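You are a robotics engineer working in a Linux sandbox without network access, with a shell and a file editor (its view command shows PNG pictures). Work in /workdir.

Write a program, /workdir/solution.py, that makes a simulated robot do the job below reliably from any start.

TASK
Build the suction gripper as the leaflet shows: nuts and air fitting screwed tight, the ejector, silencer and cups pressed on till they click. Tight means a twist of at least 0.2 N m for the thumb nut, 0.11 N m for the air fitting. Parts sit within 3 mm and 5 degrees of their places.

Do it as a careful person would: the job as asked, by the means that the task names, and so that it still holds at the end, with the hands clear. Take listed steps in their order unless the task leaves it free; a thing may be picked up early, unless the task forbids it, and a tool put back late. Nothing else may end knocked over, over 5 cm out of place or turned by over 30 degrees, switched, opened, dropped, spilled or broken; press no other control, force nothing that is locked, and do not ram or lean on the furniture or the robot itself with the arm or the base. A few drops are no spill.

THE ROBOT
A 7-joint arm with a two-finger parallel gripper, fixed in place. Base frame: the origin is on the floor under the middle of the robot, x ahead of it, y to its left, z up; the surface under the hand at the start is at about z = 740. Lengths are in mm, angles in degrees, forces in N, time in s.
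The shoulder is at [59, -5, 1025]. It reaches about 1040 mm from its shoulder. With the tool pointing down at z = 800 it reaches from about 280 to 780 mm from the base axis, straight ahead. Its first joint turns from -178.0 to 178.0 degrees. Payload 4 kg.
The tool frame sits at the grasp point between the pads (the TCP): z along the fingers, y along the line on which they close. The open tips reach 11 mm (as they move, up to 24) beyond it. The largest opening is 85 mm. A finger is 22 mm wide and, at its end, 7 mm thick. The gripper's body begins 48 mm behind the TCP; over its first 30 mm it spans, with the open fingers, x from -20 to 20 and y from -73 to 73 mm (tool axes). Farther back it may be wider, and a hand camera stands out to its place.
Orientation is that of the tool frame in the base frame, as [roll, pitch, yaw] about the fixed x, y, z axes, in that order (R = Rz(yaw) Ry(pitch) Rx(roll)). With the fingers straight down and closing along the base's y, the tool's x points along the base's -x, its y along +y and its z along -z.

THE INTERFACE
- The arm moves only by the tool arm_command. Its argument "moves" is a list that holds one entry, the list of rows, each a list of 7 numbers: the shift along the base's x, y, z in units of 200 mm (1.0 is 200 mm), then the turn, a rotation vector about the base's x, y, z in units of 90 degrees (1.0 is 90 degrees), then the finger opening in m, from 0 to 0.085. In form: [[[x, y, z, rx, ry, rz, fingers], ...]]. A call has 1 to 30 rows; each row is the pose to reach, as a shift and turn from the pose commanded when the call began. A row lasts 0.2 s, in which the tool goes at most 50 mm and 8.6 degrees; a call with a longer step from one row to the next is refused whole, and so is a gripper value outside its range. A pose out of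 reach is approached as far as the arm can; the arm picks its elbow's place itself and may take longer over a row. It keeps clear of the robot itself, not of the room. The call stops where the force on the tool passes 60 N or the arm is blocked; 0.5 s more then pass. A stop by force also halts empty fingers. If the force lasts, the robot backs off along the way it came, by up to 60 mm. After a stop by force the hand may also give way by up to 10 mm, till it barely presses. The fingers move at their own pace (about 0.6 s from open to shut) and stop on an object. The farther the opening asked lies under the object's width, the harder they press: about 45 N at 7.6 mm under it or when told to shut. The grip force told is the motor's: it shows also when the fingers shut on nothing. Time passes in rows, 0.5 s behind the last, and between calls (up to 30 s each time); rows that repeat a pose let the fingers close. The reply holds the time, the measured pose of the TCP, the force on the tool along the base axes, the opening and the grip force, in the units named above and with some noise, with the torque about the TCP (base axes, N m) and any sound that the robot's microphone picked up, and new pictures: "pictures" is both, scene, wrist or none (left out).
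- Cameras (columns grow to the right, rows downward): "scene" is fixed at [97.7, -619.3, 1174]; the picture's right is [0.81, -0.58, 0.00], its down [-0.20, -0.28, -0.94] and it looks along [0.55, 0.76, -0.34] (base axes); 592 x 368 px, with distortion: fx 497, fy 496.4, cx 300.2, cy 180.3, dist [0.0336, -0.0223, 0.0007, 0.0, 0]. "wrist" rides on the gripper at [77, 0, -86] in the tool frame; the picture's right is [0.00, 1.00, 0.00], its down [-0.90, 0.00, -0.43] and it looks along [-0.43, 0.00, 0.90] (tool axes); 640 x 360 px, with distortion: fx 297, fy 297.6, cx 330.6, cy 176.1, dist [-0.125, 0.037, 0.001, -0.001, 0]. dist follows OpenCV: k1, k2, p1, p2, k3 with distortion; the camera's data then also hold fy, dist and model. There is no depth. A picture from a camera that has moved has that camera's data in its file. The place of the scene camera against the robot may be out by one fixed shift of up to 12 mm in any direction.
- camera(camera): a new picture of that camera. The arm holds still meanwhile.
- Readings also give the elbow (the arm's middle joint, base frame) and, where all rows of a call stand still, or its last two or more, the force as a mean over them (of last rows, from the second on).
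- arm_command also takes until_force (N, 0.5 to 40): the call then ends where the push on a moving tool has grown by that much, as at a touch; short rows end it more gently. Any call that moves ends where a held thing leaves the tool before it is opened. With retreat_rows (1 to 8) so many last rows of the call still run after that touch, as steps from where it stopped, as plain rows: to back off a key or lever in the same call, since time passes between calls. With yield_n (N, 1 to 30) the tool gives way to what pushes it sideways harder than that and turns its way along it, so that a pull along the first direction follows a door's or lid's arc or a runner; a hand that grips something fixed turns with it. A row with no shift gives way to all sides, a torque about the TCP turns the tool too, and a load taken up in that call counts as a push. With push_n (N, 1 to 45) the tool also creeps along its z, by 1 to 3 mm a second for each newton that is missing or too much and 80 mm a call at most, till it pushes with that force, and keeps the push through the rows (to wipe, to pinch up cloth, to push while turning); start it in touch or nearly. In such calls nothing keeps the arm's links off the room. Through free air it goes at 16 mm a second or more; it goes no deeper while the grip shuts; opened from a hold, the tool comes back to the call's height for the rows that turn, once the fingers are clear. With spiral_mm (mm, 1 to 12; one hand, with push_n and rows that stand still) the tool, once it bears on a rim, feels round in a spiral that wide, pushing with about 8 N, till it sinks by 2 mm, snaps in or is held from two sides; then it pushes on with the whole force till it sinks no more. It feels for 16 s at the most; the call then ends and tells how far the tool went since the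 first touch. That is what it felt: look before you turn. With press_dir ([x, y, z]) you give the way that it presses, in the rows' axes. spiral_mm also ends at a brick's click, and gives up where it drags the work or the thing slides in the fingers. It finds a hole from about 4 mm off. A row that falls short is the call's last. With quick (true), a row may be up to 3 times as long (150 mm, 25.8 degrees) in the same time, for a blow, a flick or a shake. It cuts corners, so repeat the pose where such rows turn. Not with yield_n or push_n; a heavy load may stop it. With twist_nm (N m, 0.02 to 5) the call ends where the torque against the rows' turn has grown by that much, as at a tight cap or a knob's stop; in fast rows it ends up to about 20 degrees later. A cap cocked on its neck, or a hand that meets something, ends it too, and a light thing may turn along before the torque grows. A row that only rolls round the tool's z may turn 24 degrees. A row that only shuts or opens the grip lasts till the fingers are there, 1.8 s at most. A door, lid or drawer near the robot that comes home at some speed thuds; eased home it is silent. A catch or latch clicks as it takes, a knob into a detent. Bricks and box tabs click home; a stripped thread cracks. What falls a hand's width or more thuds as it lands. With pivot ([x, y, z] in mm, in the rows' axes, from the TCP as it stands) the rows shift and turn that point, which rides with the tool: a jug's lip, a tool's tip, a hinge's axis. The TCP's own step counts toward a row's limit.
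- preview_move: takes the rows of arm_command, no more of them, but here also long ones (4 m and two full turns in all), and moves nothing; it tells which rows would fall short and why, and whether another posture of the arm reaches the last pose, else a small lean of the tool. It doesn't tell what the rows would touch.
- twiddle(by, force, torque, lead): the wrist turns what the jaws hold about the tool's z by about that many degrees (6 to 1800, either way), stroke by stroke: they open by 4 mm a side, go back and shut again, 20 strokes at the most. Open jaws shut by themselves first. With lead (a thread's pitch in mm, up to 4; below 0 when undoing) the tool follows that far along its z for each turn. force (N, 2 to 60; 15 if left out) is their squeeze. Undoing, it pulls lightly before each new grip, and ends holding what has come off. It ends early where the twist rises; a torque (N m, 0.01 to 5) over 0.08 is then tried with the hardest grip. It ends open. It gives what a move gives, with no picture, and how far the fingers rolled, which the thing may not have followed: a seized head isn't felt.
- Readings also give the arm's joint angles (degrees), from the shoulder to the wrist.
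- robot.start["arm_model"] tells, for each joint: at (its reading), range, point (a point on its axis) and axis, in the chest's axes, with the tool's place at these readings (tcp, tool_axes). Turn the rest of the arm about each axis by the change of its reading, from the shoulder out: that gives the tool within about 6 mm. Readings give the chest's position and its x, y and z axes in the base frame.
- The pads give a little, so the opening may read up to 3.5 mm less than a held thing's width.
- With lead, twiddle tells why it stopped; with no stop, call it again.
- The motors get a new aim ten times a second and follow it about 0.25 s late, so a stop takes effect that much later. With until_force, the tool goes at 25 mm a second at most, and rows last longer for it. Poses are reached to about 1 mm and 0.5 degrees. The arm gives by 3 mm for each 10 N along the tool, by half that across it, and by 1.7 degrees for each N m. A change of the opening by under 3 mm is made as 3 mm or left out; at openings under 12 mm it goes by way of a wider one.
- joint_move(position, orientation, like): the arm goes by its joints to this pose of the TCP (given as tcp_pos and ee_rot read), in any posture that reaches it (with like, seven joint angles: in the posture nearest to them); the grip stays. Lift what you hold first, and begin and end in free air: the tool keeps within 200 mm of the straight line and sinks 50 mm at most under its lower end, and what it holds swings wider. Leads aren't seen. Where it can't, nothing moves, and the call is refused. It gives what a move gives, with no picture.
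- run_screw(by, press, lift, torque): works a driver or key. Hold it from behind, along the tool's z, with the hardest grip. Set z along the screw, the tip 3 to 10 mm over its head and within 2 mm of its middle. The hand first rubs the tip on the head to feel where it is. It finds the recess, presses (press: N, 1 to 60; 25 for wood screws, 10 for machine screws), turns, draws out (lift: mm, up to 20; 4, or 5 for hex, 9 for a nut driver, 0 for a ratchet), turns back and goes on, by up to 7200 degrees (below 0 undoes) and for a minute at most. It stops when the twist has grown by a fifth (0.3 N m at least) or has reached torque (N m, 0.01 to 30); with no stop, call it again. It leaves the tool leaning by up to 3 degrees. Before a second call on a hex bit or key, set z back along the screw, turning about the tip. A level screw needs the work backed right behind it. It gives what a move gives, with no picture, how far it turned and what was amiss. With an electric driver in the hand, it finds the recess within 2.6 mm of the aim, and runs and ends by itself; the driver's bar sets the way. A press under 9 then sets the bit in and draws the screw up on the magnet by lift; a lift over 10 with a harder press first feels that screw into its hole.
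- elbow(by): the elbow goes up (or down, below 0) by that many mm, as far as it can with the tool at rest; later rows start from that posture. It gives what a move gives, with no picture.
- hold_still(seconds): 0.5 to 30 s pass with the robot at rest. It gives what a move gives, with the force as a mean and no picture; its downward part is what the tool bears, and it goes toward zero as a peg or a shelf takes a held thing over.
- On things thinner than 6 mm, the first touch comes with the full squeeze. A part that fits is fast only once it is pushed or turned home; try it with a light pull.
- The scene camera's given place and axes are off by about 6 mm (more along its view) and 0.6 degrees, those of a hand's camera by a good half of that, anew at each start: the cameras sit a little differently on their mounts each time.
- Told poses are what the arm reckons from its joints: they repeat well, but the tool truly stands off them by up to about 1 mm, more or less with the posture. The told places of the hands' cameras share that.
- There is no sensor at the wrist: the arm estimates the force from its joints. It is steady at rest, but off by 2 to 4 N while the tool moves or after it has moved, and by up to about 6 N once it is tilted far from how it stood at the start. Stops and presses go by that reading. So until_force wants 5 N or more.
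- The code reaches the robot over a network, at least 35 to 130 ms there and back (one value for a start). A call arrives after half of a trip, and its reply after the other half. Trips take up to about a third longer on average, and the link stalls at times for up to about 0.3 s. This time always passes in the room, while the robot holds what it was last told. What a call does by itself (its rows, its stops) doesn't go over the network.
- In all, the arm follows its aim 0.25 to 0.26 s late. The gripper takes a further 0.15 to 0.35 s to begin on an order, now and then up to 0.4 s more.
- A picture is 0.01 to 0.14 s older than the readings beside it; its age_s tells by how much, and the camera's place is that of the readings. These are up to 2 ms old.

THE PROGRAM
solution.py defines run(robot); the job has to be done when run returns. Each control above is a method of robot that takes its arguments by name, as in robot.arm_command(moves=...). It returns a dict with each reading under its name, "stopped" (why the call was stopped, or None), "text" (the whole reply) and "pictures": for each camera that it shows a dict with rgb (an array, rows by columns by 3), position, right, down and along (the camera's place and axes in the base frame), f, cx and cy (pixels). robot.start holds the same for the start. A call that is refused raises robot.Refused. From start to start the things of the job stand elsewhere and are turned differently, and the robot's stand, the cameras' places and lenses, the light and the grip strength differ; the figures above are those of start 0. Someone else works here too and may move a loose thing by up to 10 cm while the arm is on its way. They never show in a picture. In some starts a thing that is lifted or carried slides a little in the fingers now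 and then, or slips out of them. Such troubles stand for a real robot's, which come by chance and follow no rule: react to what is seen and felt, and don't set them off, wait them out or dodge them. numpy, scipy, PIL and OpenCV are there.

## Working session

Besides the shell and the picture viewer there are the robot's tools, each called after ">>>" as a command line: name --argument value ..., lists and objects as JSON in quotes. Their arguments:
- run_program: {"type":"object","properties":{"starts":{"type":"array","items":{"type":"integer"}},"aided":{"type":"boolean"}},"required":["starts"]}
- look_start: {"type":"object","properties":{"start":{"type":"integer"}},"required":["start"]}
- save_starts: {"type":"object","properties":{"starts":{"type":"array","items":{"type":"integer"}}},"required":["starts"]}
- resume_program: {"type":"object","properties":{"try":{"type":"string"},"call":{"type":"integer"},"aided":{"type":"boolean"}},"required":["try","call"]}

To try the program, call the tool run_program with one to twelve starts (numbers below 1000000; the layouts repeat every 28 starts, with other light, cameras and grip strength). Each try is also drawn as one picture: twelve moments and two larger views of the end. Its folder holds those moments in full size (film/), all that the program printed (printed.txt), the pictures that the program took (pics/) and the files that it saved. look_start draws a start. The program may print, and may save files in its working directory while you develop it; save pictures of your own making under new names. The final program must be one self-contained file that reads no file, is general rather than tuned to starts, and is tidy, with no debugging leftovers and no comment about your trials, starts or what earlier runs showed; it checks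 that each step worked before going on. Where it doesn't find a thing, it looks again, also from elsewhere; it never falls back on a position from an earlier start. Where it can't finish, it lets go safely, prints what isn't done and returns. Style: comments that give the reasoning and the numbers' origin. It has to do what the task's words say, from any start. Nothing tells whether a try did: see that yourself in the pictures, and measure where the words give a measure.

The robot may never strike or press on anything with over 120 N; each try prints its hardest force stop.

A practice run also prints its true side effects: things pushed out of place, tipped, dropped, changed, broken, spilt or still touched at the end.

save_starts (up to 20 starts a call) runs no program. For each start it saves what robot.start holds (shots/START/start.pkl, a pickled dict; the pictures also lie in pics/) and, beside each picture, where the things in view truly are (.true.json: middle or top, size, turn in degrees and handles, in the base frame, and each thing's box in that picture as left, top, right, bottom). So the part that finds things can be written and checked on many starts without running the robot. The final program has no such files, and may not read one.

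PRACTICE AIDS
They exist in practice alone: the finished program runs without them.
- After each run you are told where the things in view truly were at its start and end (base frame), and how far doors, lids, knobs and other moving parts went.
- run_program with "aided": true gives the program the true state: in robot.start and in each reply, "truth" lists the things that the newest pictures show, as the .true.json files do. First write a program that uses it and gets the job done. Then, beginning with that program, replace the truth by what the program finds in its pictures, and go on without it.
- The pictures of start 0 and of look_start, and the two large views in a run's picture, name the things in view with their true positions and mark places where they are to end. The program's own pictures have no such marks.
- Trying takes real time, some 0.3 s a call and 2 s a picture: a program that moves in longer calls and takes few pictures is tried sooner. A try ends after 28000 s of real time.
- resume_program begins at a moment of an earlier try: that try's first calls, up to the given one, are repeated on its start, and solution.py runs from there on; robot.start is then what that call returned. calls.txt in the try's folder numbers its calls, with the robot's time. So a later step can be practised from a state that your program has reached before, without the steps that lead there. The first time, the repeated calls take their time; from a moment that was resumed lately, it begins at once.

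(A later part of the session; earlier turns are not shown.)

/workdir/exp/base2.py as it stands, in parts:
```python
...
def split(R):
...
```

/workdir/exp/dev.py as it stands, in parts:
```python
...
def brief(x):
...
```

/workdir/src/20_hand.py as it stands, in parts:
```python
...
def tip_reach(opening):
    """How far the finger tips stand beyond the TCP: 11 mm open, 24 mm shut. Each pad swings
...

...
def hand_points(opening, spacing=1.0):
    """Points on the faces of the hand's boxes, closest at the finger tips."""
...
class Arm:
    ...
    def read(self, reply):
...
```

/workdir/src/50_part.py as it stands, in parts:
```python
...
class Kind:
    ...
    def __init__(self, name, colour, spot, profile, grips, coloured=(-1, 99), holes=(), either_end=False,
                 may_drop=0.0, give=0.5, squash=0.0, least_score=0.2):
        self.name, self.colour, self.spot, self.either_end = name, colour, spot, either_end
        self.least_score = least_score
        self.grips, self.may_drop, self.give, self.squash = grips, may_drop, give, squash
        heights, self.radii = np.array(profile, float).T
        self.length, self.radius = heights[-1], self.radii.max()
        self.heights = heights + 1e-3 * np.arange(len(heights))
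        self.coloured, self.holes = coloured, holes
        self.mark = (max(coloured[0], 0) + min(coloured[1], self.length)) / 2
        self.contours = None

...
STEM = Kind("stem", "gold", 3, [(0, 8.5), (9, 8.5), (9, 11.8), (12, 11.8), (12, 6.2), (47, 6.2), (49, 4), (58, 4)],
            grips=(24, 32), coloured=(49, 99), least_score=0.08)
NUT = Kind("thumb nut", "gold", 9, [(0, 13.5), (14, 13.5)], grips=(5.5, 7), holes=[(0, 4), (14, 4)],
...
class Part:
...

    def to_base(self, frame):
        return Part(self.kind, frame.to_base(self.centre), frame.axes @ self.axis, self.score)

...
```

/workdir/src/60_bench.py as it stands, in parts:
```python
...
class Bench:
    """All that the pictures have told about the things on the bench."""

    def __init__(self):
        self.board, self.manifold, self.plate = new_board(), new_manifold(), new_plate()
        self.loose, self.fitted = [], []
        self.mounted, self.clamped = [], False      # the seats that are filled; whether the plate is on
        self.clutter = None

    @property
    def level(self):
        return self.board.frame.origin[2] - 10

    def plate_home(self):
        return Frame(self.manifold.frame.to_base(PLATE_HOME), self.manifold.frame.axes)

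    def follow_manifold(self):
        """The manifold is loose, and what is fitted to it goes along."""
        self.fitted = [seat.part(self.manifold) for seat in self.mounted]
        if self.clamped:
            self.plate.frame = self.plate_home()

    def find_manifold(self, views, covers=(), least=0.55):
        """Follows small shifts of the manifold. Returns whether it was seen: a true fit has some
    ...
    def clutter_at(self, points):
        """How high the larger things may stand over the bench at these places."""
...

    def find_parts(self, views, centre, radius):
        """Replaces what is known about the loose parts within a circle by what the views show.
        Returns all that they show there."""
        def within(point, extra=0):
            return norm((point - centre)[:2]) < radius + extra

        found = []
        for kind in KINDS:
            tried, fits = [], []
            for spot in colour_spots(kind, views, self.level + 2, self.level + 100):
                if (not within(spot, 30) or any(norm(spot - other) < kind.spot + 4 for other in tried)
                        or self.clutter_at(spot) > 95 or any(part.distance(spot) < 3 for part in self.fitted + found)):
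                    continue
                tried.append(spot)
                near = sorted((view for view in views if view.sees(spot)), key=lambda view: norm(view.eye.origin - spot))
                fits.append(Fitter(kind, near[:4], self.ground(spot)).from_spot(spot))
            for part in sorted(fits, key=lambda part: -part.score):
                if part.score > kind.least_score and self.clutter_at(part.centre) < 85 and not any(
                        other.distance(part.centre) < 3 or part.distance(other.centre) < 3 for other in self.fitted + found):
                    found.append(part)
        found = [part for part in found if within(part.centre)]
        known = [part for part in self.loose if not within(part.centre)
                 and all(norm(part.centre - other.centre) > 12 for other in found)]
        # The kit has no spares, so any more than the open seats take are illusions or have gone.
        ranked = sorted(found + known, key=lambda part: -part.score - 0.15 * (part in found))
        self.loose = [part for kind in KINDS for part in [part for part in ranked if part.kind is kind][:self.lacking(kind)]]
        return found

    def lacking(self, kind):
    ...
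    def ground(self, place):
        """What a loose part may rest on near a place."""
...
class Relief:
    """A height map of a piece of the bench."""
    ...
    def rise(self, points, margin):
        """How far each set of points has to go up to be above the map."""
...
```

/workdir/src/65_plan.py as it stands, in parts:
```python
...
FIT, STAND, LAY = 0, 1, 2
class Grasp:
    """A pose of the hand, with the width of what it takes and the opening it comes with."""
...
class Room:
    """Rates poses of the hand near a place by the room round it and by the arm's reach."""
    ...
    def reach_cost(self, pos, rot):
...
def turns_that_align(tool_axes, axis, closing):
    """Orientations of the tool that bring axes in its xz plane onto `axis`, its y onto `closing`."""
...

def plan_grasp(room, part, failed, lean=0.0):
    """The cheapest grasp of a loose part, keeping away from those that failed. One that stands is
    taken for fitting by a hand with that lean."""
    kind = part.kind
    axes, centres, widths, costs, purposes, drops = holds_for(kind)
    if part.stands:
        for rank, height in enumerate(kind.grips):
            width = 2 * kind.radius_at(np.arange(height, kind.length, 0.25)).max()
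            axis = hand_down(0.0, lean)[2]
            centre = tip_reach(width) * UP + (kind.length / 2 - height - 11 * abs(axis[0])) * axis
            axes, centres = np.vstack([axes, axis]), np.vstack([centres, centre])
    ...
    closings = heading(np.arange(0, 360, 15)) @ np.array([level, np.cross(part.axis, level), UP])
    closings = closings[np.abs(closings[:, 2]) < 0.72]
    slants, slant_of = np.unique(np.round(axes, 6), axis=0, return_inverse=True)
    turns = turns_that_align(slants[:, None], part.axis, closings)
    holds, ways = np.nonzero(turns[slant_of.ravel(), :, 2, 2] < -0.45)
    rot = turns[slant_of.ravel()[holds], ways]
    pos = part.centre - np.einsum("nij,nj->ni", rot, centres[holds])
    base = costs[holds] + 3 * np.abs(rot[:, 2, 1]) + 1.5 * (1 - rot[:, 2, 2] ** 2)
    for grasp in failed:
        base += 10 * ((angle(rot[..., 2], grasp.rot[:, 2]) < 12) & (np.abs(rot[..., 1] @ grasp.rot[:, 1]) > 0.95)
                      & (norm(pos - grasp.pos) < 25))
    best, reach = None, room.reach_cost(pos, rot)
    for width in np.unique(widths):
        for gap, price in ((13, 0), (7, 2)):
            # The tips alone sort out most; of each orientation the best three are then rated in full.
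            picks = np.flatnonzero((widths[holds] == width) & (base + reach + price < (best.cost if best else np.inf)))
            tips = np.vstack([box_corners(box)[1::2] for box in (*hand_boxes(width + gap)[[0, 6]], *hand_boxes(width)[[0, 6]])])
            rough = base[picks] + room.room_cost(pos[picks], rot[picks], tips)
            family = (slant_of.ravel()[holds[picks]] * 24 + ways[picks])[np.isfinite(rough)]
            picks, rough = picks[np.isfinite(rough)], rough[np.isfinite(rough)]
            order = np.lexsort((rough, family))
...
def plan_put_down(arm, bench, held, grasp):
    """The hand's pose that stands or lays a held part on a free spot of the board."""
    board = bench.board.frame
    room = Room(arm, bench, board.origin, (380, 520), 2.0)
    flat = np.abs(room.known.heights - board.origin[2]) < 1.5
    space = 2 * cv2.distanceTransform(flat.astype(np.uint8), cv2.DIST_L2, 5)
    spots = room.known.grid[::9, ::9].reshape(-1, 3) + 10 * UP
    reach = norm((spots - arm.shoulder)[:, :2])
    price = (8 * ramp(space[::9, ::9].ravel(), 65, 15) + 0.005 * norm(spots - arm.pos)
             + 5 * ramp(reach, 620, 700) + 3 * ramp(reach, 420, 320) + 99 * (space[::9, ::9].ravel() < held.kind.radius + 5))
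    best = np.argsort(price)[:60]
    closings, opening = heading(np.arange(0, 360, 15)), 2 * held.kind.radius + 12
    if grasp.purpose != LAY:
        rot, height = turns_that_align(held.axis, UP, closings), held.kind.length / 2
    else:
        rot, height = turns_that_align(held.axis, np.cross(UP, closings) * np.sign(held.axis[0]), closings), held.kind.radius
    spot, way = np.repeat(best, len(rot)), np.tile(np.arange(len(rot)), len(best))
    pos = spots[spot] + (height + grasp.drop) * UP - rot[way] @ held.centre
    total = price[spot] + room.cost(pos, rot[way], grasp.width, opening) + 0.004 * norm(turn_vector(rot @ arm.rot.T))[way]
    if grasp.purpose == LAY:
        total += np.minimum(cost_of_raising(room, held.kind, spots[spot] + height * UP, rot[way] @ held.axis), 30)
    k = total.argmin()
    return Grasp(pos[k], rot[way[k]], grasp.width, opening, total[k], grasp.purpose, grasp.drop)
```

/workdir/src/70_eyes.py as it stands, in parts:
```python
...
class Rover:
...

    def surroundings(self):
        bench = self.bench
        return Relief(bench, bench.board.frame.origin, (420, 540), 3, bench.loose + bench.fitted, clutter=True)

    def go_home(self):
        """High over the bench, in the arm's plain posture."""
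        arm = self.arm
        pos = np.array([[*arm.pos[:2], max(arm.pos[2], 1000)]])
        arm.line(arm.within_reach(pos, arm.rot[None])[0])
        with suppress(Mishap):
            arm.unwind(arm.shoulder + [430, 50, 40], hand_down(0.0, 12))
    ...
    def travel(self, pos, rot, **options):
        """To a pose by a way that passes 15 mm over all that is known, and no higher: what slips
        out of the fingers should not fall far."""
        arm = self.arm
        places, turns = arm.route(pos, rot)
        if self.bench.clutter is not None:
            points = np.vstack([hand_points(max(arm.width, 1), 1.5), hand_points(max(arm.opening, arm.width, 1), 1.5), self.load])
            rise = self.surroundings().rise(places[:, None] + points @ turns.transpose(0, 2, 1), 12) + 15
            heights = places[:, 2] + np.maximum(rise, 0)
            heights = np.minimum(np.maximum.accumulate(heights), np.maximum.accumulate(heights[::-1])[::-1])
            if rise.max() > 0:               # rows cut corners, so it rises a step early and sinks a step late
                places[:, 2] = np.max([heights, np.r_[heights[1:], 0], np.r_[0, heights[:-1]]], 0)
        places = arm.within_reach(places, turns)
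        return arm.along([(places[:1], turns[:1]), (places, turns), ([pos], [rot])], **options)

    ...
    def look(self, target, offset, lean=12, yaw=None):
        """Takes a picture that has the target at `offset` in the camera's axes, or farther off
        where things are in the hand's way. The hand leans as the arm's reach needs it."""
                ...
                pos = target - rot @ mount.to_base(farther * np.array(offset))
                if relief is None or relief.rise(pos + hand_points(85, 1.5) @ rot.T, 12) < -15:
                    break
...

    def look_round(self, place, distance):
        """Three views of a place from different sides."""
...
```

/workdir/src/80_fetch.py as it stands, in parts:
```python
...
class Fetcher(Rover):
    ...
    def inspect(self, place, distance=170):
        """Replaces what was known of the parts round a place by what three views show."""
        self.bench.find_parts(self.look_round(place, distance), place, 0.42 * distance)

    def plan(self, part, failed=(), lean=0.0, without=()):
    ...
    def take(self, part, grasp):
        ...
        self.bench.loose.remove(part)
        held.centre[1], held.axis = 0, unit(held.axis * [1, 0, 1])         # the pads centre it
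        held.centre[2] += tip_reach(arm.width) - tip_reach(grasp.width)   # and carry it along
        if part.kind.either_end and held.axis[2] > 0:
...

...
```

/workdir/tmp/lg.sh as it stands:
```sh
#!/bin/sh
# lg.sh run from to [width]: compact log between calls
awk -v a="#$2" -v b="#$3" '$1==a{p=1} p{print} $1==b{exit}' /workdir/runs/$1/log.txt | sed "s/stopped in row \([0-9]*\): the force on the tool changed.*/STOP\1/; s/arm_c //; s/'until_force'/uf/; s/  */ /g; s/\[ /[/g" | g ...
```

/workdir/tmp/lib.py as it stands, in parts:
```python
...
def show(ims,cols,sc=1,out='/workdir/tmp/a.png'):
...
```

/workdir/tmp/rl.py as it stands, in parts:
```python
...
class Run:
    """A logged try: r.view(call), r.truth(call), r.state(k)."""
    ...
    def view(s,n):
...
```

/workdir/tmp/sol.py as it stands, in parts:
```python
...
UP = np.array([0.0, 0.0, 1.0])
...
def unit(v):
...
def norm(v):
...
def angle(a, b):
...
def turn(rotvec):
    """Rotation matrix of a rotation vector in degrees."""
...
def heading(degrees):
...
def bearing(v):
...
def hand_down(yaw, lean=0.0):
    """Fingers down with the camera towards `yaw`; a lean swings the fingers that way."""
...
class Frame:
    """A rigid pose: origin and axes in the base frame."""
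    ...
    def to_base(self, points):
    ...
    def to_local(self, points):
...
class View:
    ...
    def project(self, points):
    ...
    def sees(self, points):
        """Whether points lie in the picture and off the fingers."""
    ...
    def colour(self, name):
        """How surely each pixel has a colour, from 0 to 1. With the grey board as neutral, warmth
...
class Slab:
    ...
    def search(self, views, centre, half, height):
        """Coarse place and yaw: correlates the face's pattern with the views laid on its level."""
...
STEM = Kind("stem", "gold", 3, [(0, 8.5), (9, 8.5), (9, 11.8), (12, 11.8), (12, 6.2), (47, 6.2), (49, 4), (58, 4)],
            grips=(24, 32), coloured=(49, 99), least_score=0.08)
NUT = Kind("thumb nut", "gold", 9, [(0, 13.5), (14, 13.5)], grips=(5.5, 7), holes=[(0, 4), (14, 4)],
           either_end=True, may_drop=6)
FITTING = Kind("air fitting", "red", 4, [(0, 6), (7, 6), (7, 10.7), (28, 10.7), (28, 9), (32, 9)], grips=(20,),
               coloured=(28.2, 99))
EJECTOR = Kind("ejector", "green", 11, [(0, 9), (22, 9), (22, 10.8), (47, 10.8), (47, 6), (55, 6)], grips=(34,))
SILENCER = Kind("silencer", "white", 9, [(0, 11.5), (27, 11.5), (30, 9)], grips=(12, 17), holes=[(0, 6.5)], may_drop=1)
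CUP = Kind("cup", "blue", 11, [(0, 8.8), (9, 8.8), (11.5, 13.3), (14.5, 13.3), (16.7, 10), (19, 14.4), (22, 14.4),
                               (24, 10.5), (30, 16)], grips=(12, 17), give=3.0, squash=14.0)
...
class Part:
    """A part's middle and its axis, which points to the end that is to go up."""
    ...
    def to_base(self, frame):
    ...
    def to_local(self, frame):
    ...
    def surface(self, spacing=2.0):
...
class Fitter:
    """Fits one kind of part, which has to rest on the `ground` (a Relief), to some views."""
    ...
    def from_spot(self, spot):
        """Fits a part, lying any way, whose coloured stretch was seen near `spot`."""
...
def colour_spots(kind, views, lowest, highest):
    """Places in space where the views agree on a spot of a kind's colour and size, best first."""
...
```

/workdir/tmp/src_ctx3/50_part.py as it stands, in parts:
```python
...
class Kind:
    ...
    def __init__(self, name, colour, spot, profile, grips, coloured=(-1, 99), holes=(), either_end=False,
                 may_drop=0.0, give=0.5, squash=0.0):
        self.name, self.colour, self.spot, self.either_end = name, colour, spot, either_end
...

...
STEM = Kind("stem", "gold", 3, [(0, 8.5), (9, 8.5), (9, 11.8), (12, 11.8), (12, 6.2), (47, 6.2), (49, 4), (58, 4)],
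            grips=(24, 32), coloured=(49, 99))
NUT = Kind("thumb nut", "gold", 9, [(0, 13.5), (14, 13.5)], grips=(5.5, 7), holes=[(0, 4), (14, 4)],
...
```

View /workdir/tmp/a.png

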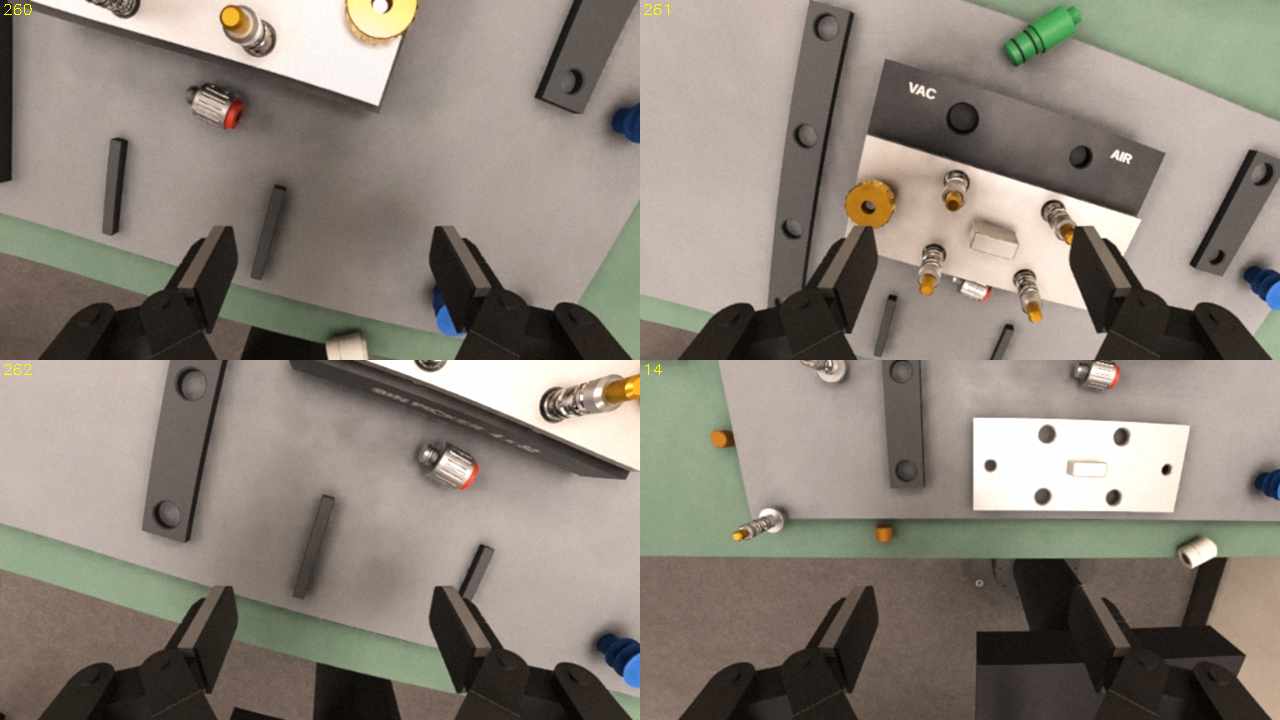

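```bash
cd /workdir && cp -r src tmp/src_ctx5 && python3 - <<'P'
def sub(p,a,b):
    s=open(p).read(); assert s.count(a)==1,(p,a,s.count(a)); open(p,'w').write(s.replace(a,b))

# --- missed parts stay on the map
sub('src/60_bench.py','''    def find_parts(self, views, centre, radius):
        """Replaces what is known about the loose parts within a circle by what the views show.
        Returns all that they show there."""
        def within(point, extra=0):
            return norm((point - centre)[:2]) < radius + extra
''','''    def find_parts(self, views, centre, radius, sure=0):
        """Updates the loose parts within a circle, and returns all that the views show there. Only
        within `sure` mm of its centre are they good enough to tell that a part has gone."""
        def off(point):
            return norm((point - centre)[:2])
''')
sub('src/60_bench.py',"if (not within(spot, 30) or any(","if (off(spot) > radius + 30 or any(")
sub('src/60_bench.py','''        found = [part for part in found if within(part.centre)]
        known = [part for part in self.loose if not within(part.centre)
                 and all(norm(part.centre - other.centre) > 12 for other in found)]
''','''        found = [part for part in found if off(part.centre) < radius]
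        known = [part for part in self.loose if off(part.centre) >= sure
                 and all(norm(part.centre - other.centre) > 12 for other in found)]
        for part in known:                   # one that was missed is doubtful, but still an obstacle
            part.score *= 0.5 if off(part.centre) < radius else 1
''')
sub('src/80_fetch.py','''        """Replaces what was known of the parts round a place by what three views show."""
        self.bench.find_parts(self.look_round(place, distance), place, 0.42 * distance)
''','''        """Looks at the parts round a place from three sides."""
        self.bench.find_parts(self.look_round(place, distance), place, 0.42 * distance, sure=45 if distance < 200 else 0)
''')

# --- travel above whatever may stand unseen
sub('src/70_eyes.py','''    def surroundings(self):
        bench = self.bench
        return Relief(bench, bench.board.frame.origin, (420, 540), 3, bench.loose + bench.fitted, clutter=True)
''','''    def surroundings(self):
        bench = self.bench
        return Relief(bench, bench.board.frame.origin, (420, 540), 3, bench.loose + bench.fitted, clutter=True)

    def lacking_height(self, relief, points):
        """How far sets of points have to go up to pass 15 mm over all that is known, and 6 mm over
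        any loose part that may stand on the board where none is known."""
        tallest = STEM.length if self.bench.lacking(STEM) else FITTING.length
        return np.maximum(relief.rise(points, 12) + 15, self.bench.level + 10 + tallest + 6 - points[..., 2].min(-1))
''')
sub('src/70_eyes.py','''        """To a pose by a way that passes 15 mm over all that is known, and no higher: what slips
        out of the fingers should not fall far."""''','''        """To a pose by a way that is clear of everything, but no higher: what slips out of the
        fingers should not fall far."""''')
sub('src/70_eyes.py',"rise = self.surroundings().rise(places[:, None] + points @ turns.transpose(0, 2, 1), 12) + 15","rise = self.lacking_height(self.surroundings(), places[:, None] + points @ turns.transpose(0, 2, 1))")
sub('src/70_eyes.py',"if relief is None or relief.rise(pos + hand_points(85, 1.5) @ rot.T, 12) < -15:","if relief is None or self.lacking_height(relief, pos + hand_points(85, 1.5) @ rot.T) < 0:")

# --- grasp by the ends
sub('src/65_plan.py','''    for grasp in failed:
        base += 10 * ((angle(rot[..., 2], grasp.rot[:, 2]) < 12) & (np.abs(rot[..., 1] @ grasp.rot[:, 1]) > 0.95)
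                      & (norm(pos - grasp.pos) < 25))
    best, reach = None, room.reach_cost(pos, rot)
''','''    base += cost_of_repeating(pos, rot, failed)
    best, reach = grasp_by_ends(room, part, failed), room.reach_cost(pos, rot)
''')
sub('src/65_plan.py','''def plan_grasp(room, part, failed, lean=0.0):
''','''def cost_of_repeating(pos, rot, failed):
    """Keeps poses of the hand away from the grasps that have failed."""
    return sum(10 * ((angle(rot[..., 2], grasp.rot[:, 2]) < 12) & (np.abs(rot[..., 1] @ grasp.rot[:, 1]) > 0.95)
                     & (norm(pos - grasp.pos) < 25)) for grasp in failed)


def grasp_by_ends(room, part, failed):
    """For a part that lies close along a wall; it serves only to lay the part elsewhere."""
    if abs(part.axis[2]) > 0.72:
        return None
    width = part.kind.length
    side, lean, x, depth = (grid.ravel() for grid in np.meshgrid((-1, 1), np.arange(-60, 61, 10), (-7, 0, 7), (2, 4, 5.5)))
    closing = np.outer(side, part.axis)
    along = turn(np.outer(lean, part.axis)) @ -unit(UP - part.axis[2] * part.axis)
    rot = np.stack([np.cross(closing, along), closing, along], -1)
    pos = part.centre - np.einsum("nij,nj->ni", rot, np.column_stack([x, 0 * x, tip_reach(width) - depth]))
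    cost = 40 + 0.03 * np.abs(lean) + 0.2 * np.abs(x) - depth + cost_of_repeating(pos, rot, failed) + room.cost(pos, rot, width, width + 11)
    k = cost.argmin()
    return Grasp(pos[k], rot[k], width, width + 11, cost[k], LAY) if np.isfinite(cost[k]) else None


def plan_grasp(room, part, failed, lean=0.0):
''')
sub('src/65_plan.py','''    """The cheapest grasp of a loose part, keeping away from those that failed. One that stands is
    taken for fitting by a hand with that lean."""''','''    """The cheapest grasp of a loose part. One that stands is taken for fitting by a hand with that lean."""''')
sub('src/65_plan.py','''    closings, opening = heading(np.arange(0, 360, 15)), 2 * held.kind.radius + 12
    if grasp.purpose != LAY:
        rot, height = turns_that_align(held.axis, UP, closings), held.kind.length / 2
    else:
''','''    closings, opening = heading(np.arange(0, 360, 15)), max(2 * held.kind.radius, grasp.width) + 12
    if grasp.purpose != LAY:
        rot, height = turns_that_align(held.axis, UP, closings), held.kind.length / 2
    elif held.axis[1]:                       # held by its ends
        rot, height = hand_down(bearing(closings)), held.kind.radius
    else:
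''')
sub('src/80_fetch.py','''        held.centre[1], held.axis = 0, unit(held.axis * [1, 0, 1])         # the pads centre it
''','''        by_ends = abs(held.axis[1]) > 0.7
        held.centre[1], held.axis = 0, unit(held.axis * ([0, 1, 0] if by_ends else [1, 0, 1]))   # the pads centre it
''')
P
./build.sh; cat tmp/lib.py | head -20; cat > tmp/mc.py <<'P'
# Monte Carlo: parts lying close round the clamped manifold
from rl import *
import time
r=Run('019_start68',12); b=r.bench; arm=r.arm; b.loose=[]
p=Part(FITTING,[467.9,124.7,760.2],[-.15,-.99,.01]); b.loose=[p]
g=plan_grasp(Room(arm,b,p.centre,leave_out=(p,)),p,[]); print(brief(g))
held=p.to_local(Frame(g.pos,g.rot)); held.axis=np.round(held.axis); b.loose=[]; print(brief(plan_put_down(arm,b,held,g)))
rng=np.random.default_rng(int(sys.argv[1])); M=b.manifold.frame
for i in range(int(sys.argv[2])):
    kind=[FITTING,EJECTOR,SILENCER,CUP,NUT][rng.integers(5)]
    stands=kind is NUT or kind is CUP and rng.random()<.6
    axis=UP if stands else heading(rng.uniform(0,360)); gap=rng.uniform(0,25); side=rng.choice(4,p=[.35,.35,.15,.15])
    n=np.array([[0,-1,0],[0,1,0],[1,0,0],[-1,0,0]][side]); t=np.array([n[1],n[0],0])
    p=Part(kind,[0,0,0],axis); ext=np.max(-(p.surface(2)@(M.axes@n)))
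    loc=n*(abs(n[:2])@b.manifold.half+gap+ext)+t*rng.uniform(-1,1)*(abs(t[:2])@b.manifold.half)
    c=M.to_base(loc); c[2]=b.level+10+(kind.length/2 if stands else kind.radius); p.centre=c; b.loose=[p]
    g=plan_grasp(Room(arm,b,p.centre,leave_out=(p,)),p,[])
    if g is None or g.cost>30: print(kind.name,'stands' if stands else f'ang{angle(axis,M.axes@t):.0f}','side',side,f'along{loc@t:.0f} gap{gap:.0f}',brief(g))
P
cd tmp && (timeout 550 python3 mc.py 1 70 > mc1.txt & timeout 550 python3 mc.py 2 70 > mc2.txt; wait; cat mc1.txt mc2.txt)
```

```text
1898 solution.py
import sys,glob,pickle,os,time
if os.path.exists("/workdir/tmp/a.png"): os.remove("/workdir/tmp/a.png")
src=''.join(open(f).read() for f in sorted(glob.glob('/workdir/src/*.py')))
open('/workdir/tmp/sol.py','w').write(src)
from sol import *
np.set_printoptions(suppress=True,precision=2,linewidth=200,legacy='1.25')
def tool_of(o): return Frame(o['tcp_pos'],Rotation.from_euler('xyz',o['ee_rot'],degrees=True).as_matrix())
def load_log(path):
    log=pickle.load(open(glob.glob(f'/workdir/runs/{path}/log.pkl')[0],'rb'))
    st=log[0][1]; cam=Camera(st['pictures']['wrist'],tool_of(st)); V=[]; truth={}
    for tag,o in log:
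        if 'wrist' in o.get('pictures',{}):
            v=View(cam,o['pictures']['wrist']['rgb'],tool_of(o),max(1,o['grip_width'])); v.tag=tag; v.truth=o.get('truth') or []; V.append(v)
            for th in v.truth:
                k=[k for k in truth if k[0]==th['name'] and norm(np.array(k[1])-th['centre'])<8]
                if k: del truth[k[0]]
                truth[(th['name'],tuple(th['centre']))]=th
    return log,V,cam,list(truth.values())
def show(ims,cols,sc=1,out='/workdir/tmp/a.png'):
    ims=[cv2.resize(np.ascontiguousarray(i),None,fx=sc,fy=sc,interpolation=cv2.INTER_AREA if sc<1 else cv2.INTER_CUBIC) for i in ims]
<G2 [464.86 125.34 777.8 ] lean10 yaw-9 w32/43 c35.5 d0.0>
<G2 [469.98 -30.06 777.95] lean0 yaw0 w32/44 c1.1 d0.0>
silencer ang43 side 3 along32 gap13 <G2 [529.76 261.52 782.89] lean0 yaw43 w23/30 c30.1 d0.0>
air fitting ang61 side 3 along37 gap23 <G2 [519.3  257.7  782.95] lean25 yaw63 w21/34 c33.8 d0.0>
silencer ang178 side 1 along37 gap16 <G2 [650.09  92.36 780.21] lean15 yaw-92 w23/30 c31.8 d0.0>
silencer ang174 side 1 along-39 gap6 <G2 [643.27 169.69 778.92] lean0 yaw6 w30/41 c35.9 d0.0>
air fitting ang13 side 2 along29 gap0 <G2 [580.01  11.97 779.91] lean10 yaw-103 w32/43 c43.7 d0.0>
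ejector ang174 side 0 along-34 gap1 <G2 [468.17  97.67 773.25] lean10 yaw-6 w55/66 c38.2 d0.0>
ejector ang2 side 1 along-54 gap9 <G2 [637.16 183.76 774.69] lean0 yaw2 w55/66 c35.2 d0.0>
air fitting ang8 side 2 along43 gap8 <G2 [596.29  14.79 777.95] lean0 yaw-82 w32/43 c35.2 d0.0>
ejector ang22 side 3 along-25 gap6 None
ejector ang5 side 0 along60 gap4 <G2 [467.41 190.51 774.69] lean0 yaw-5 w55/66 c36.6 d0.0>Traceback (most recent call last):
  File "/workdir/tmp/mc.py", line 2, in <module>
    from rl import *
  File "/workdir/tmp/rl.py", line 1, in <module>
    from lib import *
  File "/workdir/tmp/lib.py", line 2, in <module>
    if os.path.exists("/workdir/tmp/a.png"): os.remove("/workdir/tmp/a.png")
                                             ~~~~~~~~~^^^^^^^^^^^^^^^^^^^^^^
FileNotFoundError: [Errno 2] No such file or directory: '/workdir/tmp/a.png'
```

```bash
cd /workdir && sed -i 's/^if os.path.exists("\/workdir\/tmp\/a.png").*$/os.system("rm -f \/workdir\/tmp\/a.png")/' tmp/lib.py; python3 tmp/tq.py '019*' | sed 's/\.0//g' | cut -c1-150; python3 tmp/st.py '019*' | cut -c1-260; python3 tmp/h3.py '019*' 3 | cut -c1-200
```

```text
runs/019_start17 [('nut', 2156, 22, -54), ('nut', 2177, 22, 237), ('fitting', 1064, 0, 1)]
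runs/019_start18 [('nut', 2165, 23, 257), ('nut', 2163, 24, 145), ('fitting', 1069, -2, -88)]
runs/019_start19 [('nut', 2162, 20, 53), ('nut', 2552, 40, 234), ('fitting', 1079, 0, 36)]
runs/019_start29 [('nut', 2164, 24, 25), ('nut', 2162, 20, 248), ('fitting', 1069, -2, -21)]
runs/019_start31 [('nut', 2162, 23, 139), ('nut', 2168, 20, 79), ('fitting', 1063, 0, 84)]
runs/019_start33 [('nut', 2169, 22, 91), ('nut', 2169, 23, 47), ('fitting', 1069, -2, 238)]
runs/019_start36 [('nut', 2187, 22, -52), ('nut', 2192, 22, -66), ('fitting', 1080, 0, 162)]
runs/019_start37 [('nut', 2187, 24, -8), ('nut', 2167, 23, -19), ('fitting', 1069, -1, 262)]
runs/019_start39 [('nut', 2169, 20, 230), ('nut', 2160, 16, 71), ('fitting', 1079, -1, 250)]
runs/019_start43 []
runs/019_start44 [('nut', 2176, 21, -4), ('nut', 2169, 30, 233), ('fitting', 1059, 0, 269)]
runs/019_start68 [('nut', 2169, 17, 177), ('nut', 2162, 20, 230)]
depth air fitting: 2.5 2.6 2.1 2.4 2.7 2.1 2.4 2.2 2.1 2.3
depth cup: 7.6 7.6 7.9 7.9 7.6 7.8 8.3 8.7 7.7 7.8 7.8 8.0 7.8 7.9 7.4 7.9 8.0 8.1 7.9 8.6 8.6 7.8 6.2 7.6 7.4 7.6 7.4 8.2 8.1 8.0 8.9 8.6 7.5 7.6 7.8 8.6 7.6 8.9 8.1 7.7
depth ejector: 14.9 15.2 15.3 15.4 15.2 15.0 15.2 14.7 15.1 14.6
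depth filter: 4.6 4.7 4.6 4.9 4.1 4.6 4.3 4.7 4.2 5.1 4.3 4.0 4.4 4.3 4.5 4.9 4.2 4.7 4.5 4.5 4.3 4.5 4.4 4.4 4.1 4.8 4.2 4.7 4.5 4.5 4.4 4.6 4.4 4.4 4.2 4.3 4.4 4.5 4.9 4.6 5.1 4.5 4.7 4.3 4.3 4.5 3.7
depth fit_plate: 31.6/46.3 31.9/46.1 31.7/46.7 31.9/47.0 32.4/46.4 31.8/46.8 31.4/47.0 31.3/45.9 31.8/46.1 32.1/46.7 31.5/46.4
depth silencer: 7.9 7.6 8.0 8.1 8.5 8.0 7.9 8.3 7.9 8.1
depth stem: 9.3 9.0 9.5 9.4 9.3 9.4 9.5 9.7 9.6 9.4 9.4 9.3 9.4 9.1 9.6 10.2 9.7 9.4 9.4 9.2 9.4 9.3 9.6 9.7 9.5 9.3 9.5 8.1 9.6 9.4 9.5 9.5 9.8 9.6 9.4 9.5 9.2 9.6 9.4 9.6 9.8 9.5 9.6 9.7
depth thumb nut: 1.0 1.2 1.0 1.8 1.4 0.6 1.2 0.6 1.4 1.1 1.2 1.0 1.1 1.4 1.2 1.3 1.3 1.2 1.6 0.8 1.2 1.2
show cup: 1.00 1.00 1.00 1.00 1.00 1.00 1.00 1.00 1.00 1.00 1.00 1.00 1.00 1.00 1.00 .99 1.00 .98 .99 1.00 1.00 1.00 1.00 1.00 .98 1.00 1.00 1.00 1.00 1.00 1.00 1.00 1.00 1.00 1.00 .99 1.00 1.00 .99 .99
show ejec: 1.00 1.00 1.00 1.00 1.00 1.00 .84 1.00 1.00 1.00
show filt: .49 .66 .63 .62 .67 .61 .65 .70 .59 .67 .66 .64 .60 .65 .67 .61 .67 .59 .66 .61 .70 .71 .68 .58 .63 .58 .46 .48 .66 .61 .65 .63 .63 .63 .60 .63 .71 .26 .95 .64 .35 .65 .64 .64 .64 .65 .62
show sile: 1.00 1.00 1.00 1.00 1.00 1.00 1.00 1.00 1.00 1.00
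show stem: 1.00 1.00 1.00 1.00 1.00 1.00 1.00 1.00 1.00 1.00 1.00 1.00 1.00 1.00 1.00 1.00 1.00 1.00 1.00 1.00 1.00 1.00 1.00 1.00 1.00 1.00 1.00 1.00 1.00 1.00 1.00 1.00 1.00 1.00 1.00 1.00 1.00 1.00 1.00 1.00 1.00 1.00 .99 1.00
show thum: 1.00 1.00 1.00 1.00 1.00 1.00 1.00 1.00 1.00 1.00 1.00 1.00 1.00 1.00 1.00 1.00 1.00 1.00 1.00 1.00 1.00 1.00
snap cup: 18 18 18 18 18 18 18 14 18 18 22 22 18 18 18 18 18 22 18 18 18 18 18 18 18 18 18 18 22 22 none 18 22 22 22 22 18 14 18 18
snap ejector: 22 26 22 22 22 18 22 22 22 22
snap silencer: 18 18 18 18 18 18 18 18 22 18
turn air fitting: 1064 1069 1079 1069 1063 1069 1080 1069 1079 1059
turn thumb nut: 2156 2177 2165 2163 2162 2552 2164 2162 2162 2168 2169 2169 2187 2192 2187 2167 2169 2160 2176 2169 2169 2162
```

```bash
cd /workdir && tmp/lg.sh 019_start18 114 128 170; echo; tmp/lg.sh 019_start31 219 232 170
```

```text
 #114 t337.8 17 [783.8 -181.5 839.5] F [0.1 0.9 1.6] w85.1 g0.1 PIC 
 #115 t340.3 8 [895.3 -131. 940.9] F [1.6 -0.5 1.6] w85.1 g0.0 PIC 
 #116 t342.8 8 [804.4 -47.6 839.7] F [0.1 -0.5 -0.7] w85.1 g0.1 PIC 
 found 6s <stem [852. -128.5 769.6] ax[0 0 100] s0.18> | gone stem
 < plan_grasp <G1 [837.7 -128.5 779.6] lean20 yaw-0 w12/25 c27.1 d0.0>
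 > in_the_way <stem [852. -128.5 769.6] ax[0 0 100] s0.18> <G1 [837.7 -128.5 779.6] lean20 yaw-0 w12/25 c27.1 d0.0>
 #117 t348.5 6 [838.1 -129. 859.2] F [0.9 -0.1 -0.7] w25.6 g0.1 
 #118 t353.2 20 {uf: 9} [837.4 -128.5 786.2] F [0.1 -1.8 0.3] w25.6 g0.0 
 #119 t355.0 6 {uf: 8} [837.7 -128.5 779.8] F [-1.4 0.1 4. ] w25.6 g0.6 
 #120 t356.2 1 [837.6 -128.5 779.4] F [-0.5 0.5 1.5] w0.0 g29.9 
 !! take Mishap('the fingers do not hold what they should')
 > recover
 #121 t357.7 4 [837.6 -128.5 779.8] F [-0.1 0.7 1. ] w0.0 g29.8 
 #122 t358.9 1 [837.6 -128.5 779.7] F [-0.1 0.6 1. ] w24.8 g0.0 
 #123 t360.3 4 [837.8 -128.6 809.2] F [-0.3 -1.8 0.3] w24.8 g0.0 
 < recover [837.6 -128.5 760.6]
 #124 t362.8 8 [783.8 -186.9 839.5] F [-0. -1.2 0.8] w84.8 g0.0 PIC 
 #125 t365.4 8 [896.5 -136.6 940.9] F [1.4 -0.8 0.7] w84.8 g0.0 PIC 
 #126 t367.8 8 [806.1 -52.4 839.3] F [-0.2 -0.5 0.9] w84.8 g0.0 PIC 
 found 2s | gone stem
 #127 t372.1 11 [745. -246. 994.6] F [0.5 -0.8 -0.1] w84.8 g0.0 PIC 
 #128 t374.7 9 [896.2 -137.2 1030.3] F [1.2 0.4 0.5] w84.8 g0.0 PIC 

#219 t1034.8 1 [643.7 -60.8 824.7] F [1.5 0.7 -0.1] w35.7 g0.1 
#220 t1036.5 6 [642.8 -61.4 869.5] F [-0.6 0.3 -0.1] w35.7 g0.1 PIC 
 [air 1.00]=== STEP 13 fit ejector (-40, 41.5)
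> fetch ejector 0.00
 > choose ejector ()
 < plan_grasp <G2 [789. -333.5 771.5] lean26 yaw34 w18/31 c39.2 d0.0>
 < choose <ejector [777.4 -347.3 750.2] ax[-85 -53 -2] s0.44>
 #221 t1040.0 11 [648.2 -421. 960.5] F [-1. -0.8 0.3] w84.7 g0.0 PIC 
 #222 t1043.1 11 [808.2 -361.7 891.7] F [-1.7 -0. -1.5] w84.7 g0.0 PIC 
 #223 t1045.5 8 [755.3 -260.8 829.6] F [0.1 -0.3 0.1] w84.7 g0.0 PIC 
 found 1s <ejector [778.4 -347.2 749.8] ax[-86 -51 0] s0.50> | gone ejector
 < plan_grasp <G1 [768.7 -352.9 764.4] lean50 yaw31 w22/35 c39.3 d0.0>
 > in_the_way <ejector [778.4 -347.2 749.8] ax[-86 -51 0] s0.50> <G1 [768.7 -352.9 764.4] lean50 yaw31 w22/35 c39.3 d0.0>
 #224 t1050.2 15 [768.6 -353.2 844.9] F [-0.7 1.6 0.2] w35.3 g0.0 
 #225 t1054.7 20 {uf: 9} [769.8 -353.1 783.9] F [-0.5 0.8 0.7] w35.3 g0.0 STOP19
 !! take Mishap('the hand met something')
 > recover
 #226 t1056.0 4 [768.4 -353.1 784.2] F [-0.4 0.9 0.4] w35.3 g0.0 
 #227 t1057.2 3 [768.3 -352.8 813.8] F [0.1 1.5 -0.1] w35.3 g0.2 
 < recover [768.4 -353.1 759. ]
 #228 t1060.9 15 [649.5 -419.8 960.2] F [-1.3 0. 0.4] w84.7 g0.1 PIC 
 #229 t1064.0 11 [808.7 -361.2 890.6] F [-0.4 -0.8 -0.5] w84.7 g0.2 PIC 
 #230 t1066.3 8 [756.8 -260.9 829.6] F [-1.2 0.6 0.1] w84.7 g0.1 PIC 
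 found 1s <ejector [778.6 -347.3 749.8] ax[-86 -51 1] s0.51> | gone ejector
 < plan_grasp <G2 [790.1 -334. 770.3] lean18 yaw32 w18/31 c40.3 d0.0>
 > in_the_way <ejector [778.6 -347.3 749.8] ax[-86 -51 1] s0.51> <G2 [790.1 -334. 770.3] lean18 yaw32 w18/31 c40.3 d0.0>
 #231 t1070.9 14 [787.2 -329.4 789.9] F [-1.9 -0.3 -0.1] w31.1 g0.0 
 #232 t1072.5 5 {uf: 9} [789.2 -332.8 775.9] F [-1.4 0.4 -0.3] w31.1 g0.1 
```

```bash
cd /workdir && grep -n "stem" runs/019_start18/log.txt | grep "found\|choose\|survey" | sed 's/<\(cup\|filter\|thumb nut\|ejector\|silencer\|air fitting\)[^>]*>//g; s/  */ /g' | cut -c1-330; for d in runs/019*; do python3 - $d <<'P'
import sys,re
t=open(sys.argv[1]+'/log.txt').read()
for s in t.split('=== STEP')[1:]:
    if ' fit cup' in s[:20] and '> press' in s:
        p=s[s.index('> press'):]
        if 'snap' not in p: print(sys.argv[1], re.sub(' +',' ',s[s.index('> hover'):])[:2600])
P
done | sed "s/stopped in row \([0-9]*\): the force on the tool changed.*/STOP\1/"
```

```text
43:found 100s <stem [758.3 19. 779.6] ax[ 0 0 100] s0.46> <stem [459.4 327.7 779.5] ax[ 0 0 100] s0.43> <stem [640. 261.7 779.6] ax[ 0 0 100] s0.42> <stem [ 851. -122.7 769.6] ax[ 0 0 100] s0.11> | gone
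85: found 6s <stem [640.3 261. 779.6] ax[ 0 0 100] s0.56> | gone thumb nut filter stem
113: found 5s <stem [639.6 261.5 779.6] ax[ 0 0 100] s0.48> | gone filter stem
160: > choose stem ()
165: < choose <stem [639.6 261.5 779.6] ax[ 0 0 100] s0.48>
170: found 5s <stem [639.9 260.9 779.6] ax[ 0 0 100] s0.50> | gone stem
190: > choose stem ()
194: < choose <stem [459.4 327.7 779.5] ax[ 0 0 100] s0.43>
199: found 3s <stem [459.8 327.2 779.5] ax[ 0 0 100] s0.50> | gone thumb nut stem
219: > choose stem ()
222: < choose <stem [758.3 19. 779.6] ax[ 0 0 100] s0.46>
227: found 4s <stem [757.9 18.8 779.6] ax[ 0 0 100] s0.55> | gone stem
247: > choose stem ()
249: < choose <stem [ 851. -122.7 769.6] ax[ 0 0 100] s0.11>
254: found 6s <stem [ 852. -128.5 769.6] ax[ 0 0 100] s0.18> | gone stem
272: found 2s | gone stem
278: > choose stem (<G1 [ 837.7 -128.5 779.6] lean20 yaw-0 w12/25 c27.1 d0.0>)
306: found 20s <stem [747.4 284.4 779.6] ax[ 0 0 100] s0.34> | gone cup cup cup cup ejector thumb nut thumb nut air fitting silencer
308: < choose <stem [747.4 284.4 779.6] ax[ 0 0 100] s0.34>
313: found 3s <stem [747.8 282.9 779.6] ax[ 0 0 100] s0.50> | gone stem
333: found 2s <stem [607.5 265.3 779.6] ax[ 0 0 100] s0.47> | gone stem
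runs/019_start37 > hover cup (-32, -47.5)
 #379 t1436.3 arm_c 19 [557.4 162.9 882.2] F [0.5 1.7 2. ] w30.8 g35.8 PIC 
 slab [92 38] 1 [583.1 131.3 798. ] yaw-91.45 tilt0.0 share0.57
 slab [95. 63.1] 1 [604.5 131. 788. ] yaw-91.11 tilt0.0 share0.34
< hover ([557.7 163.8 872.2],.)
> enter [557.7 163.8 872.2] (5.50,12) 12 True
 #380 t1437.3 arm_c 2 [557.4 164.4 881.9] F [1.3 3.4 2.4] w30.8 g35.2 
 #381 t1442.1 arm_c 21 {'until_force': 12} [557.5 163. 863.3] F [-2. -0.9 12.4] w30.8 g36.3 {'heard': 'snap'} 
> press cup (-32, -47.5) [557.7 163.8 872.2] 4
 #382 t1444.0 arm_c 7 {'push_n': 2} [557.6 163. 863.3] F [-0.3 -0.8 2.6] w30.8 g35.7 
#383 t1445.2 arm_c 1 [558.2 163.9 863.5] F [-0.2 0.1 2.5] w44.5 g0.1 
#384 t1447.0 arm_c 6 [558.2 163.7 908. ] F [0.9 1.9 1.2] w44.5 g0.0 PIC 
 [cup 1.00]
```

```bash
cd /workdir/tmp && cat > t6.py <<'P'
from rl import *
r=Run('019_start18'); b=r.bench
calls=[n for n in r.F if 9<=n<=23]; print(calls, [l for l in open(r.dir+'/log.txt') if 'survey' in l][:1])
calls=calls[-13:-1] if len(calls)>12 else calls
V=[r.view(n) for n in calls]
tip=np.array([747,283,804.])
print([(n,v.sees(tip),v.project(tip).round()) for n,v in zip(calls,V) if v.sees(tip)])
sp=colour_spots(STEM,V,b.level+2,b.level+100); print([s for s in sp if norm((s-tip)[:2])<40])
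near=sorted((v for v in V if v.sees(tip)),key=lambda v:norm(v.eye.origin-tip))
b.loose=[]
for s in [s for s in sp if norm((s-tip)[:2])<40][:3]+[tip]:
    print(s,b.clutter_at(s),brief(Fitter(STEM,near[:4],b.ground(s)).from_spot(s)))
ims=[]
for v in near[:4]:
    x,y=v.project(tip).astype(int); im=np.pad(v.rgb,((60,60),(60,60),(0,0))); g=np.pad((v.colour('gold')*255).astype(np.uint8),60)
    ims+= [im[y:y+120,x:x+120], np.dstack([g[y:y+120,x:x+120]]*3)]
show(ims,8,1.3)
P
python3 t6.py
```

```text
[11, 12, 13, 14, 15, 16, 17, 18, 19, 20, 21, 22, 23] ['> survey\n']
[(21, True, array([125., 165.])), (22, True, array([368., 163.]))]
[]
[747. 283. 804.] 0.0 <stem [748.06 283.98 779.57] ax[  0   0 100] s0.39>
```

View /workdir/tmp/a.png

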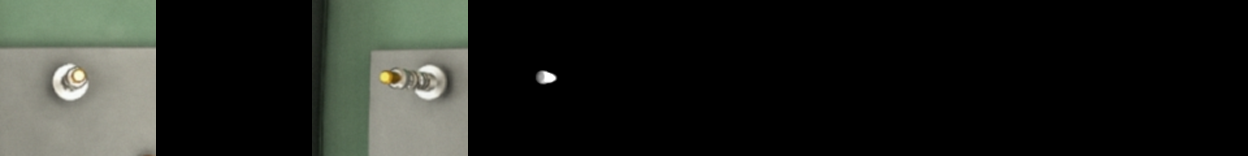

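```bash
cd /workdir && grep -h "> take" runs/01[459]*/log.txt | python3 -c "
import sys,re,collections
D=collections.defaultdict(list)
for l in sys.stdin:
    m=re.search(r'<([a-z ]+) \[.*?ax\[(.*?)\] s([\d.]+)>',l); st=m.group(2).split()[-1]=='100'
    D[m.group(1),st].append(float(m.group(3)))
for k in sorted(D): v=sorted(D[k]); print(k,len(v),v[:7],'med',v[len(v)//2])
"; grep -h "< choose" runs/01[459]*/log.txt | python3 -c "
import sys,re,collections
D=collections.defaultdict(list)
for l in sys.stdin:
    m=re.search(r'<([a-z ]+) \[.*?ax\[(.*?)\] s([\d.]+)>',l); st=m.group(2).split()[-1]=='100'
    D[m.group(1)].append(float(m.group(3)))
for k in sorted(D): v=sorted(D[k]); print('choose',k,len(v),v[:12],'med',v[len(v)//2])
"; grep -c "> survey" runs/01[459]*/log.txt | awk -F: '$2>1'
```

```text
('air fitting', False) 63 [0.35, 0.37, 0.37, 0.38, 0.39, 0.39, 0.39] med 0.43
('air fitting', True) 27 [0.4, 0.42, 0.42, 0.43, 0.45, 0.45, 0.45] med 0.47
('cup', False) 5 [0.44, 0.48, 0.51, 0.55, 0.56] med 0.51
('cup', True) 138 [0.46, 0.48, 0.48, 0.48, 0.5, 0.51, 0.51] med 0.59
('ejector', False) 37 [0.45, 0.46, 0.47, 0.47, 0.47, 0.48, 0.48] med 0.51
('ejector', True) 28 [0.28, 0.28, 0.29, 0.29, 0.31, 0.32, 0.32] med 0.36
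('filter', False) 12 [0.33, 0.34, 0.37, 0.4, 0.42, 0.44, 0.44] med 0.44
('filter', True) 155 [0.32, 0.34, 0.34, 0.34, 0.34, 0.34, 0.34] med 0.42
('silencer', False) 38 [0.26, 0.28, 0.28, 0.28, 0.29, 0.29, 0.3] med 0.35
('silencer', True) 29 [0.22, 0.27, 0.28, 0.3, 0.3, 0.3, 0.31] med 0.33
('stem', False) 33 [0.2, 0.23, 0.23, 0.23, 0.23, 0.25, 0.26] med 0.33
('stem', True) 178 [0.18, 0.45, 0.45, 0.45, 0.45, 0.45, 0.46] med 0.53
('thumb nut', False) 13 [0.29, 0.3, 0.34, 0.35, 0.36, 0.36, 0.36] med 0.36
('thumb nut', True) 70 [0.33, 0.37, 0.37, 0.37, 0.38, 0.38, 0.38] med 0.42
choose air fitting 29 [0.26, 0.28, 0.28, 0.29, 0.29, 0.3, 0.3, 0.32, 0.32, 0.32, 0.33, 0.33] med 0.37
choose cup 137 [0.28, 0.3, 0.31, 0.32, 0.33, 0.33, 0.33, 0.34, 0.35, 0.36, 0.36, 0.36] med 0.45
choose ejector 29 [0.22, 0.28, 0.34, 0.38, 0.4, 0.4, 0.41, 0.42, 0.42, 0.43, 0.44, 0.44] med 0.45
choose filter 132 [0.24, 0.25, 0.25, 0.26, 0.26, 0.26, 0.26, 0.27, 0.27, 0.28, 0.28, 0.28] med 0.37
choose silencer 30 [0.22, 0.23, 0.25, 0.26, 0.26, 0.27, 0.27, 0.28, 0.29, 0.3, 0.3, 0.3] med 0.34
choose stem 166 [0.09, 0.11, 0.11, 0.12, 0.12, 0.12, 0.14, 0.15, 0.17, 0.17, 0.18, 0.19] med 0.46
choose thumb nut 63 [0.24, 0.26, 0.28, 0.29, 0.3, 0.31, 0.32, 0.32, 0.33, 0.33, 0.33, 0.34] med 0.42
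runs/014_start11/log.txt:2
runs/015_start16/log.txt:2
runs/015_start35/log.txt:3
runs/015_start41/log.txt:3
runs/015_start42/log.txt:2
runs/015_start9/log.txt:3
runs/019_start17/log.txt:2
runs/019_start18/log.txt:3
runs/019_start43/log.txt:6
```

```bash
cd /workdir && python3 - <<'P'
def sub(p,a,b):
    s=open(p).read(); assert s.count(a)==1,(p,a,s.count(a)); open(p,'w').write(s.replace(a,b))
sub('src/60_bench.py',"if part.score > kind.least_score and self.clutter_at(part.centre) < 85 and not any(","if part.plausible and self.clutter_at(part.centre) < 85 and not any(")
sub('src/50_part.py',"may_drop=0.0, give=0.5, squash=0.0, least_score=0.2):","may_drop=0.0, give=0.5, squash=0.0):")
sub('src/50_part.py',"        self.least_score = least_score\n","")
sub('src/50_part.py',"coloured=(49, 99), least_score=0.08)","coloured=(49, 99))")
sub('src/50_part.py','''    def to_base(self, frame):
        return Part(''','''    @property
    def plausible(self):
        """True parts score 0.25 to 0.6; a lying stem less, as its steel hardly stands out."""
        return self.score > (0.08 if self.kind is STEM and not self.stands else 0.2)

    def to_base(self, frame):
        return Part(''')
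P
./dev.sh; grep -n least_score solution.py
```

```text
(no output)
```

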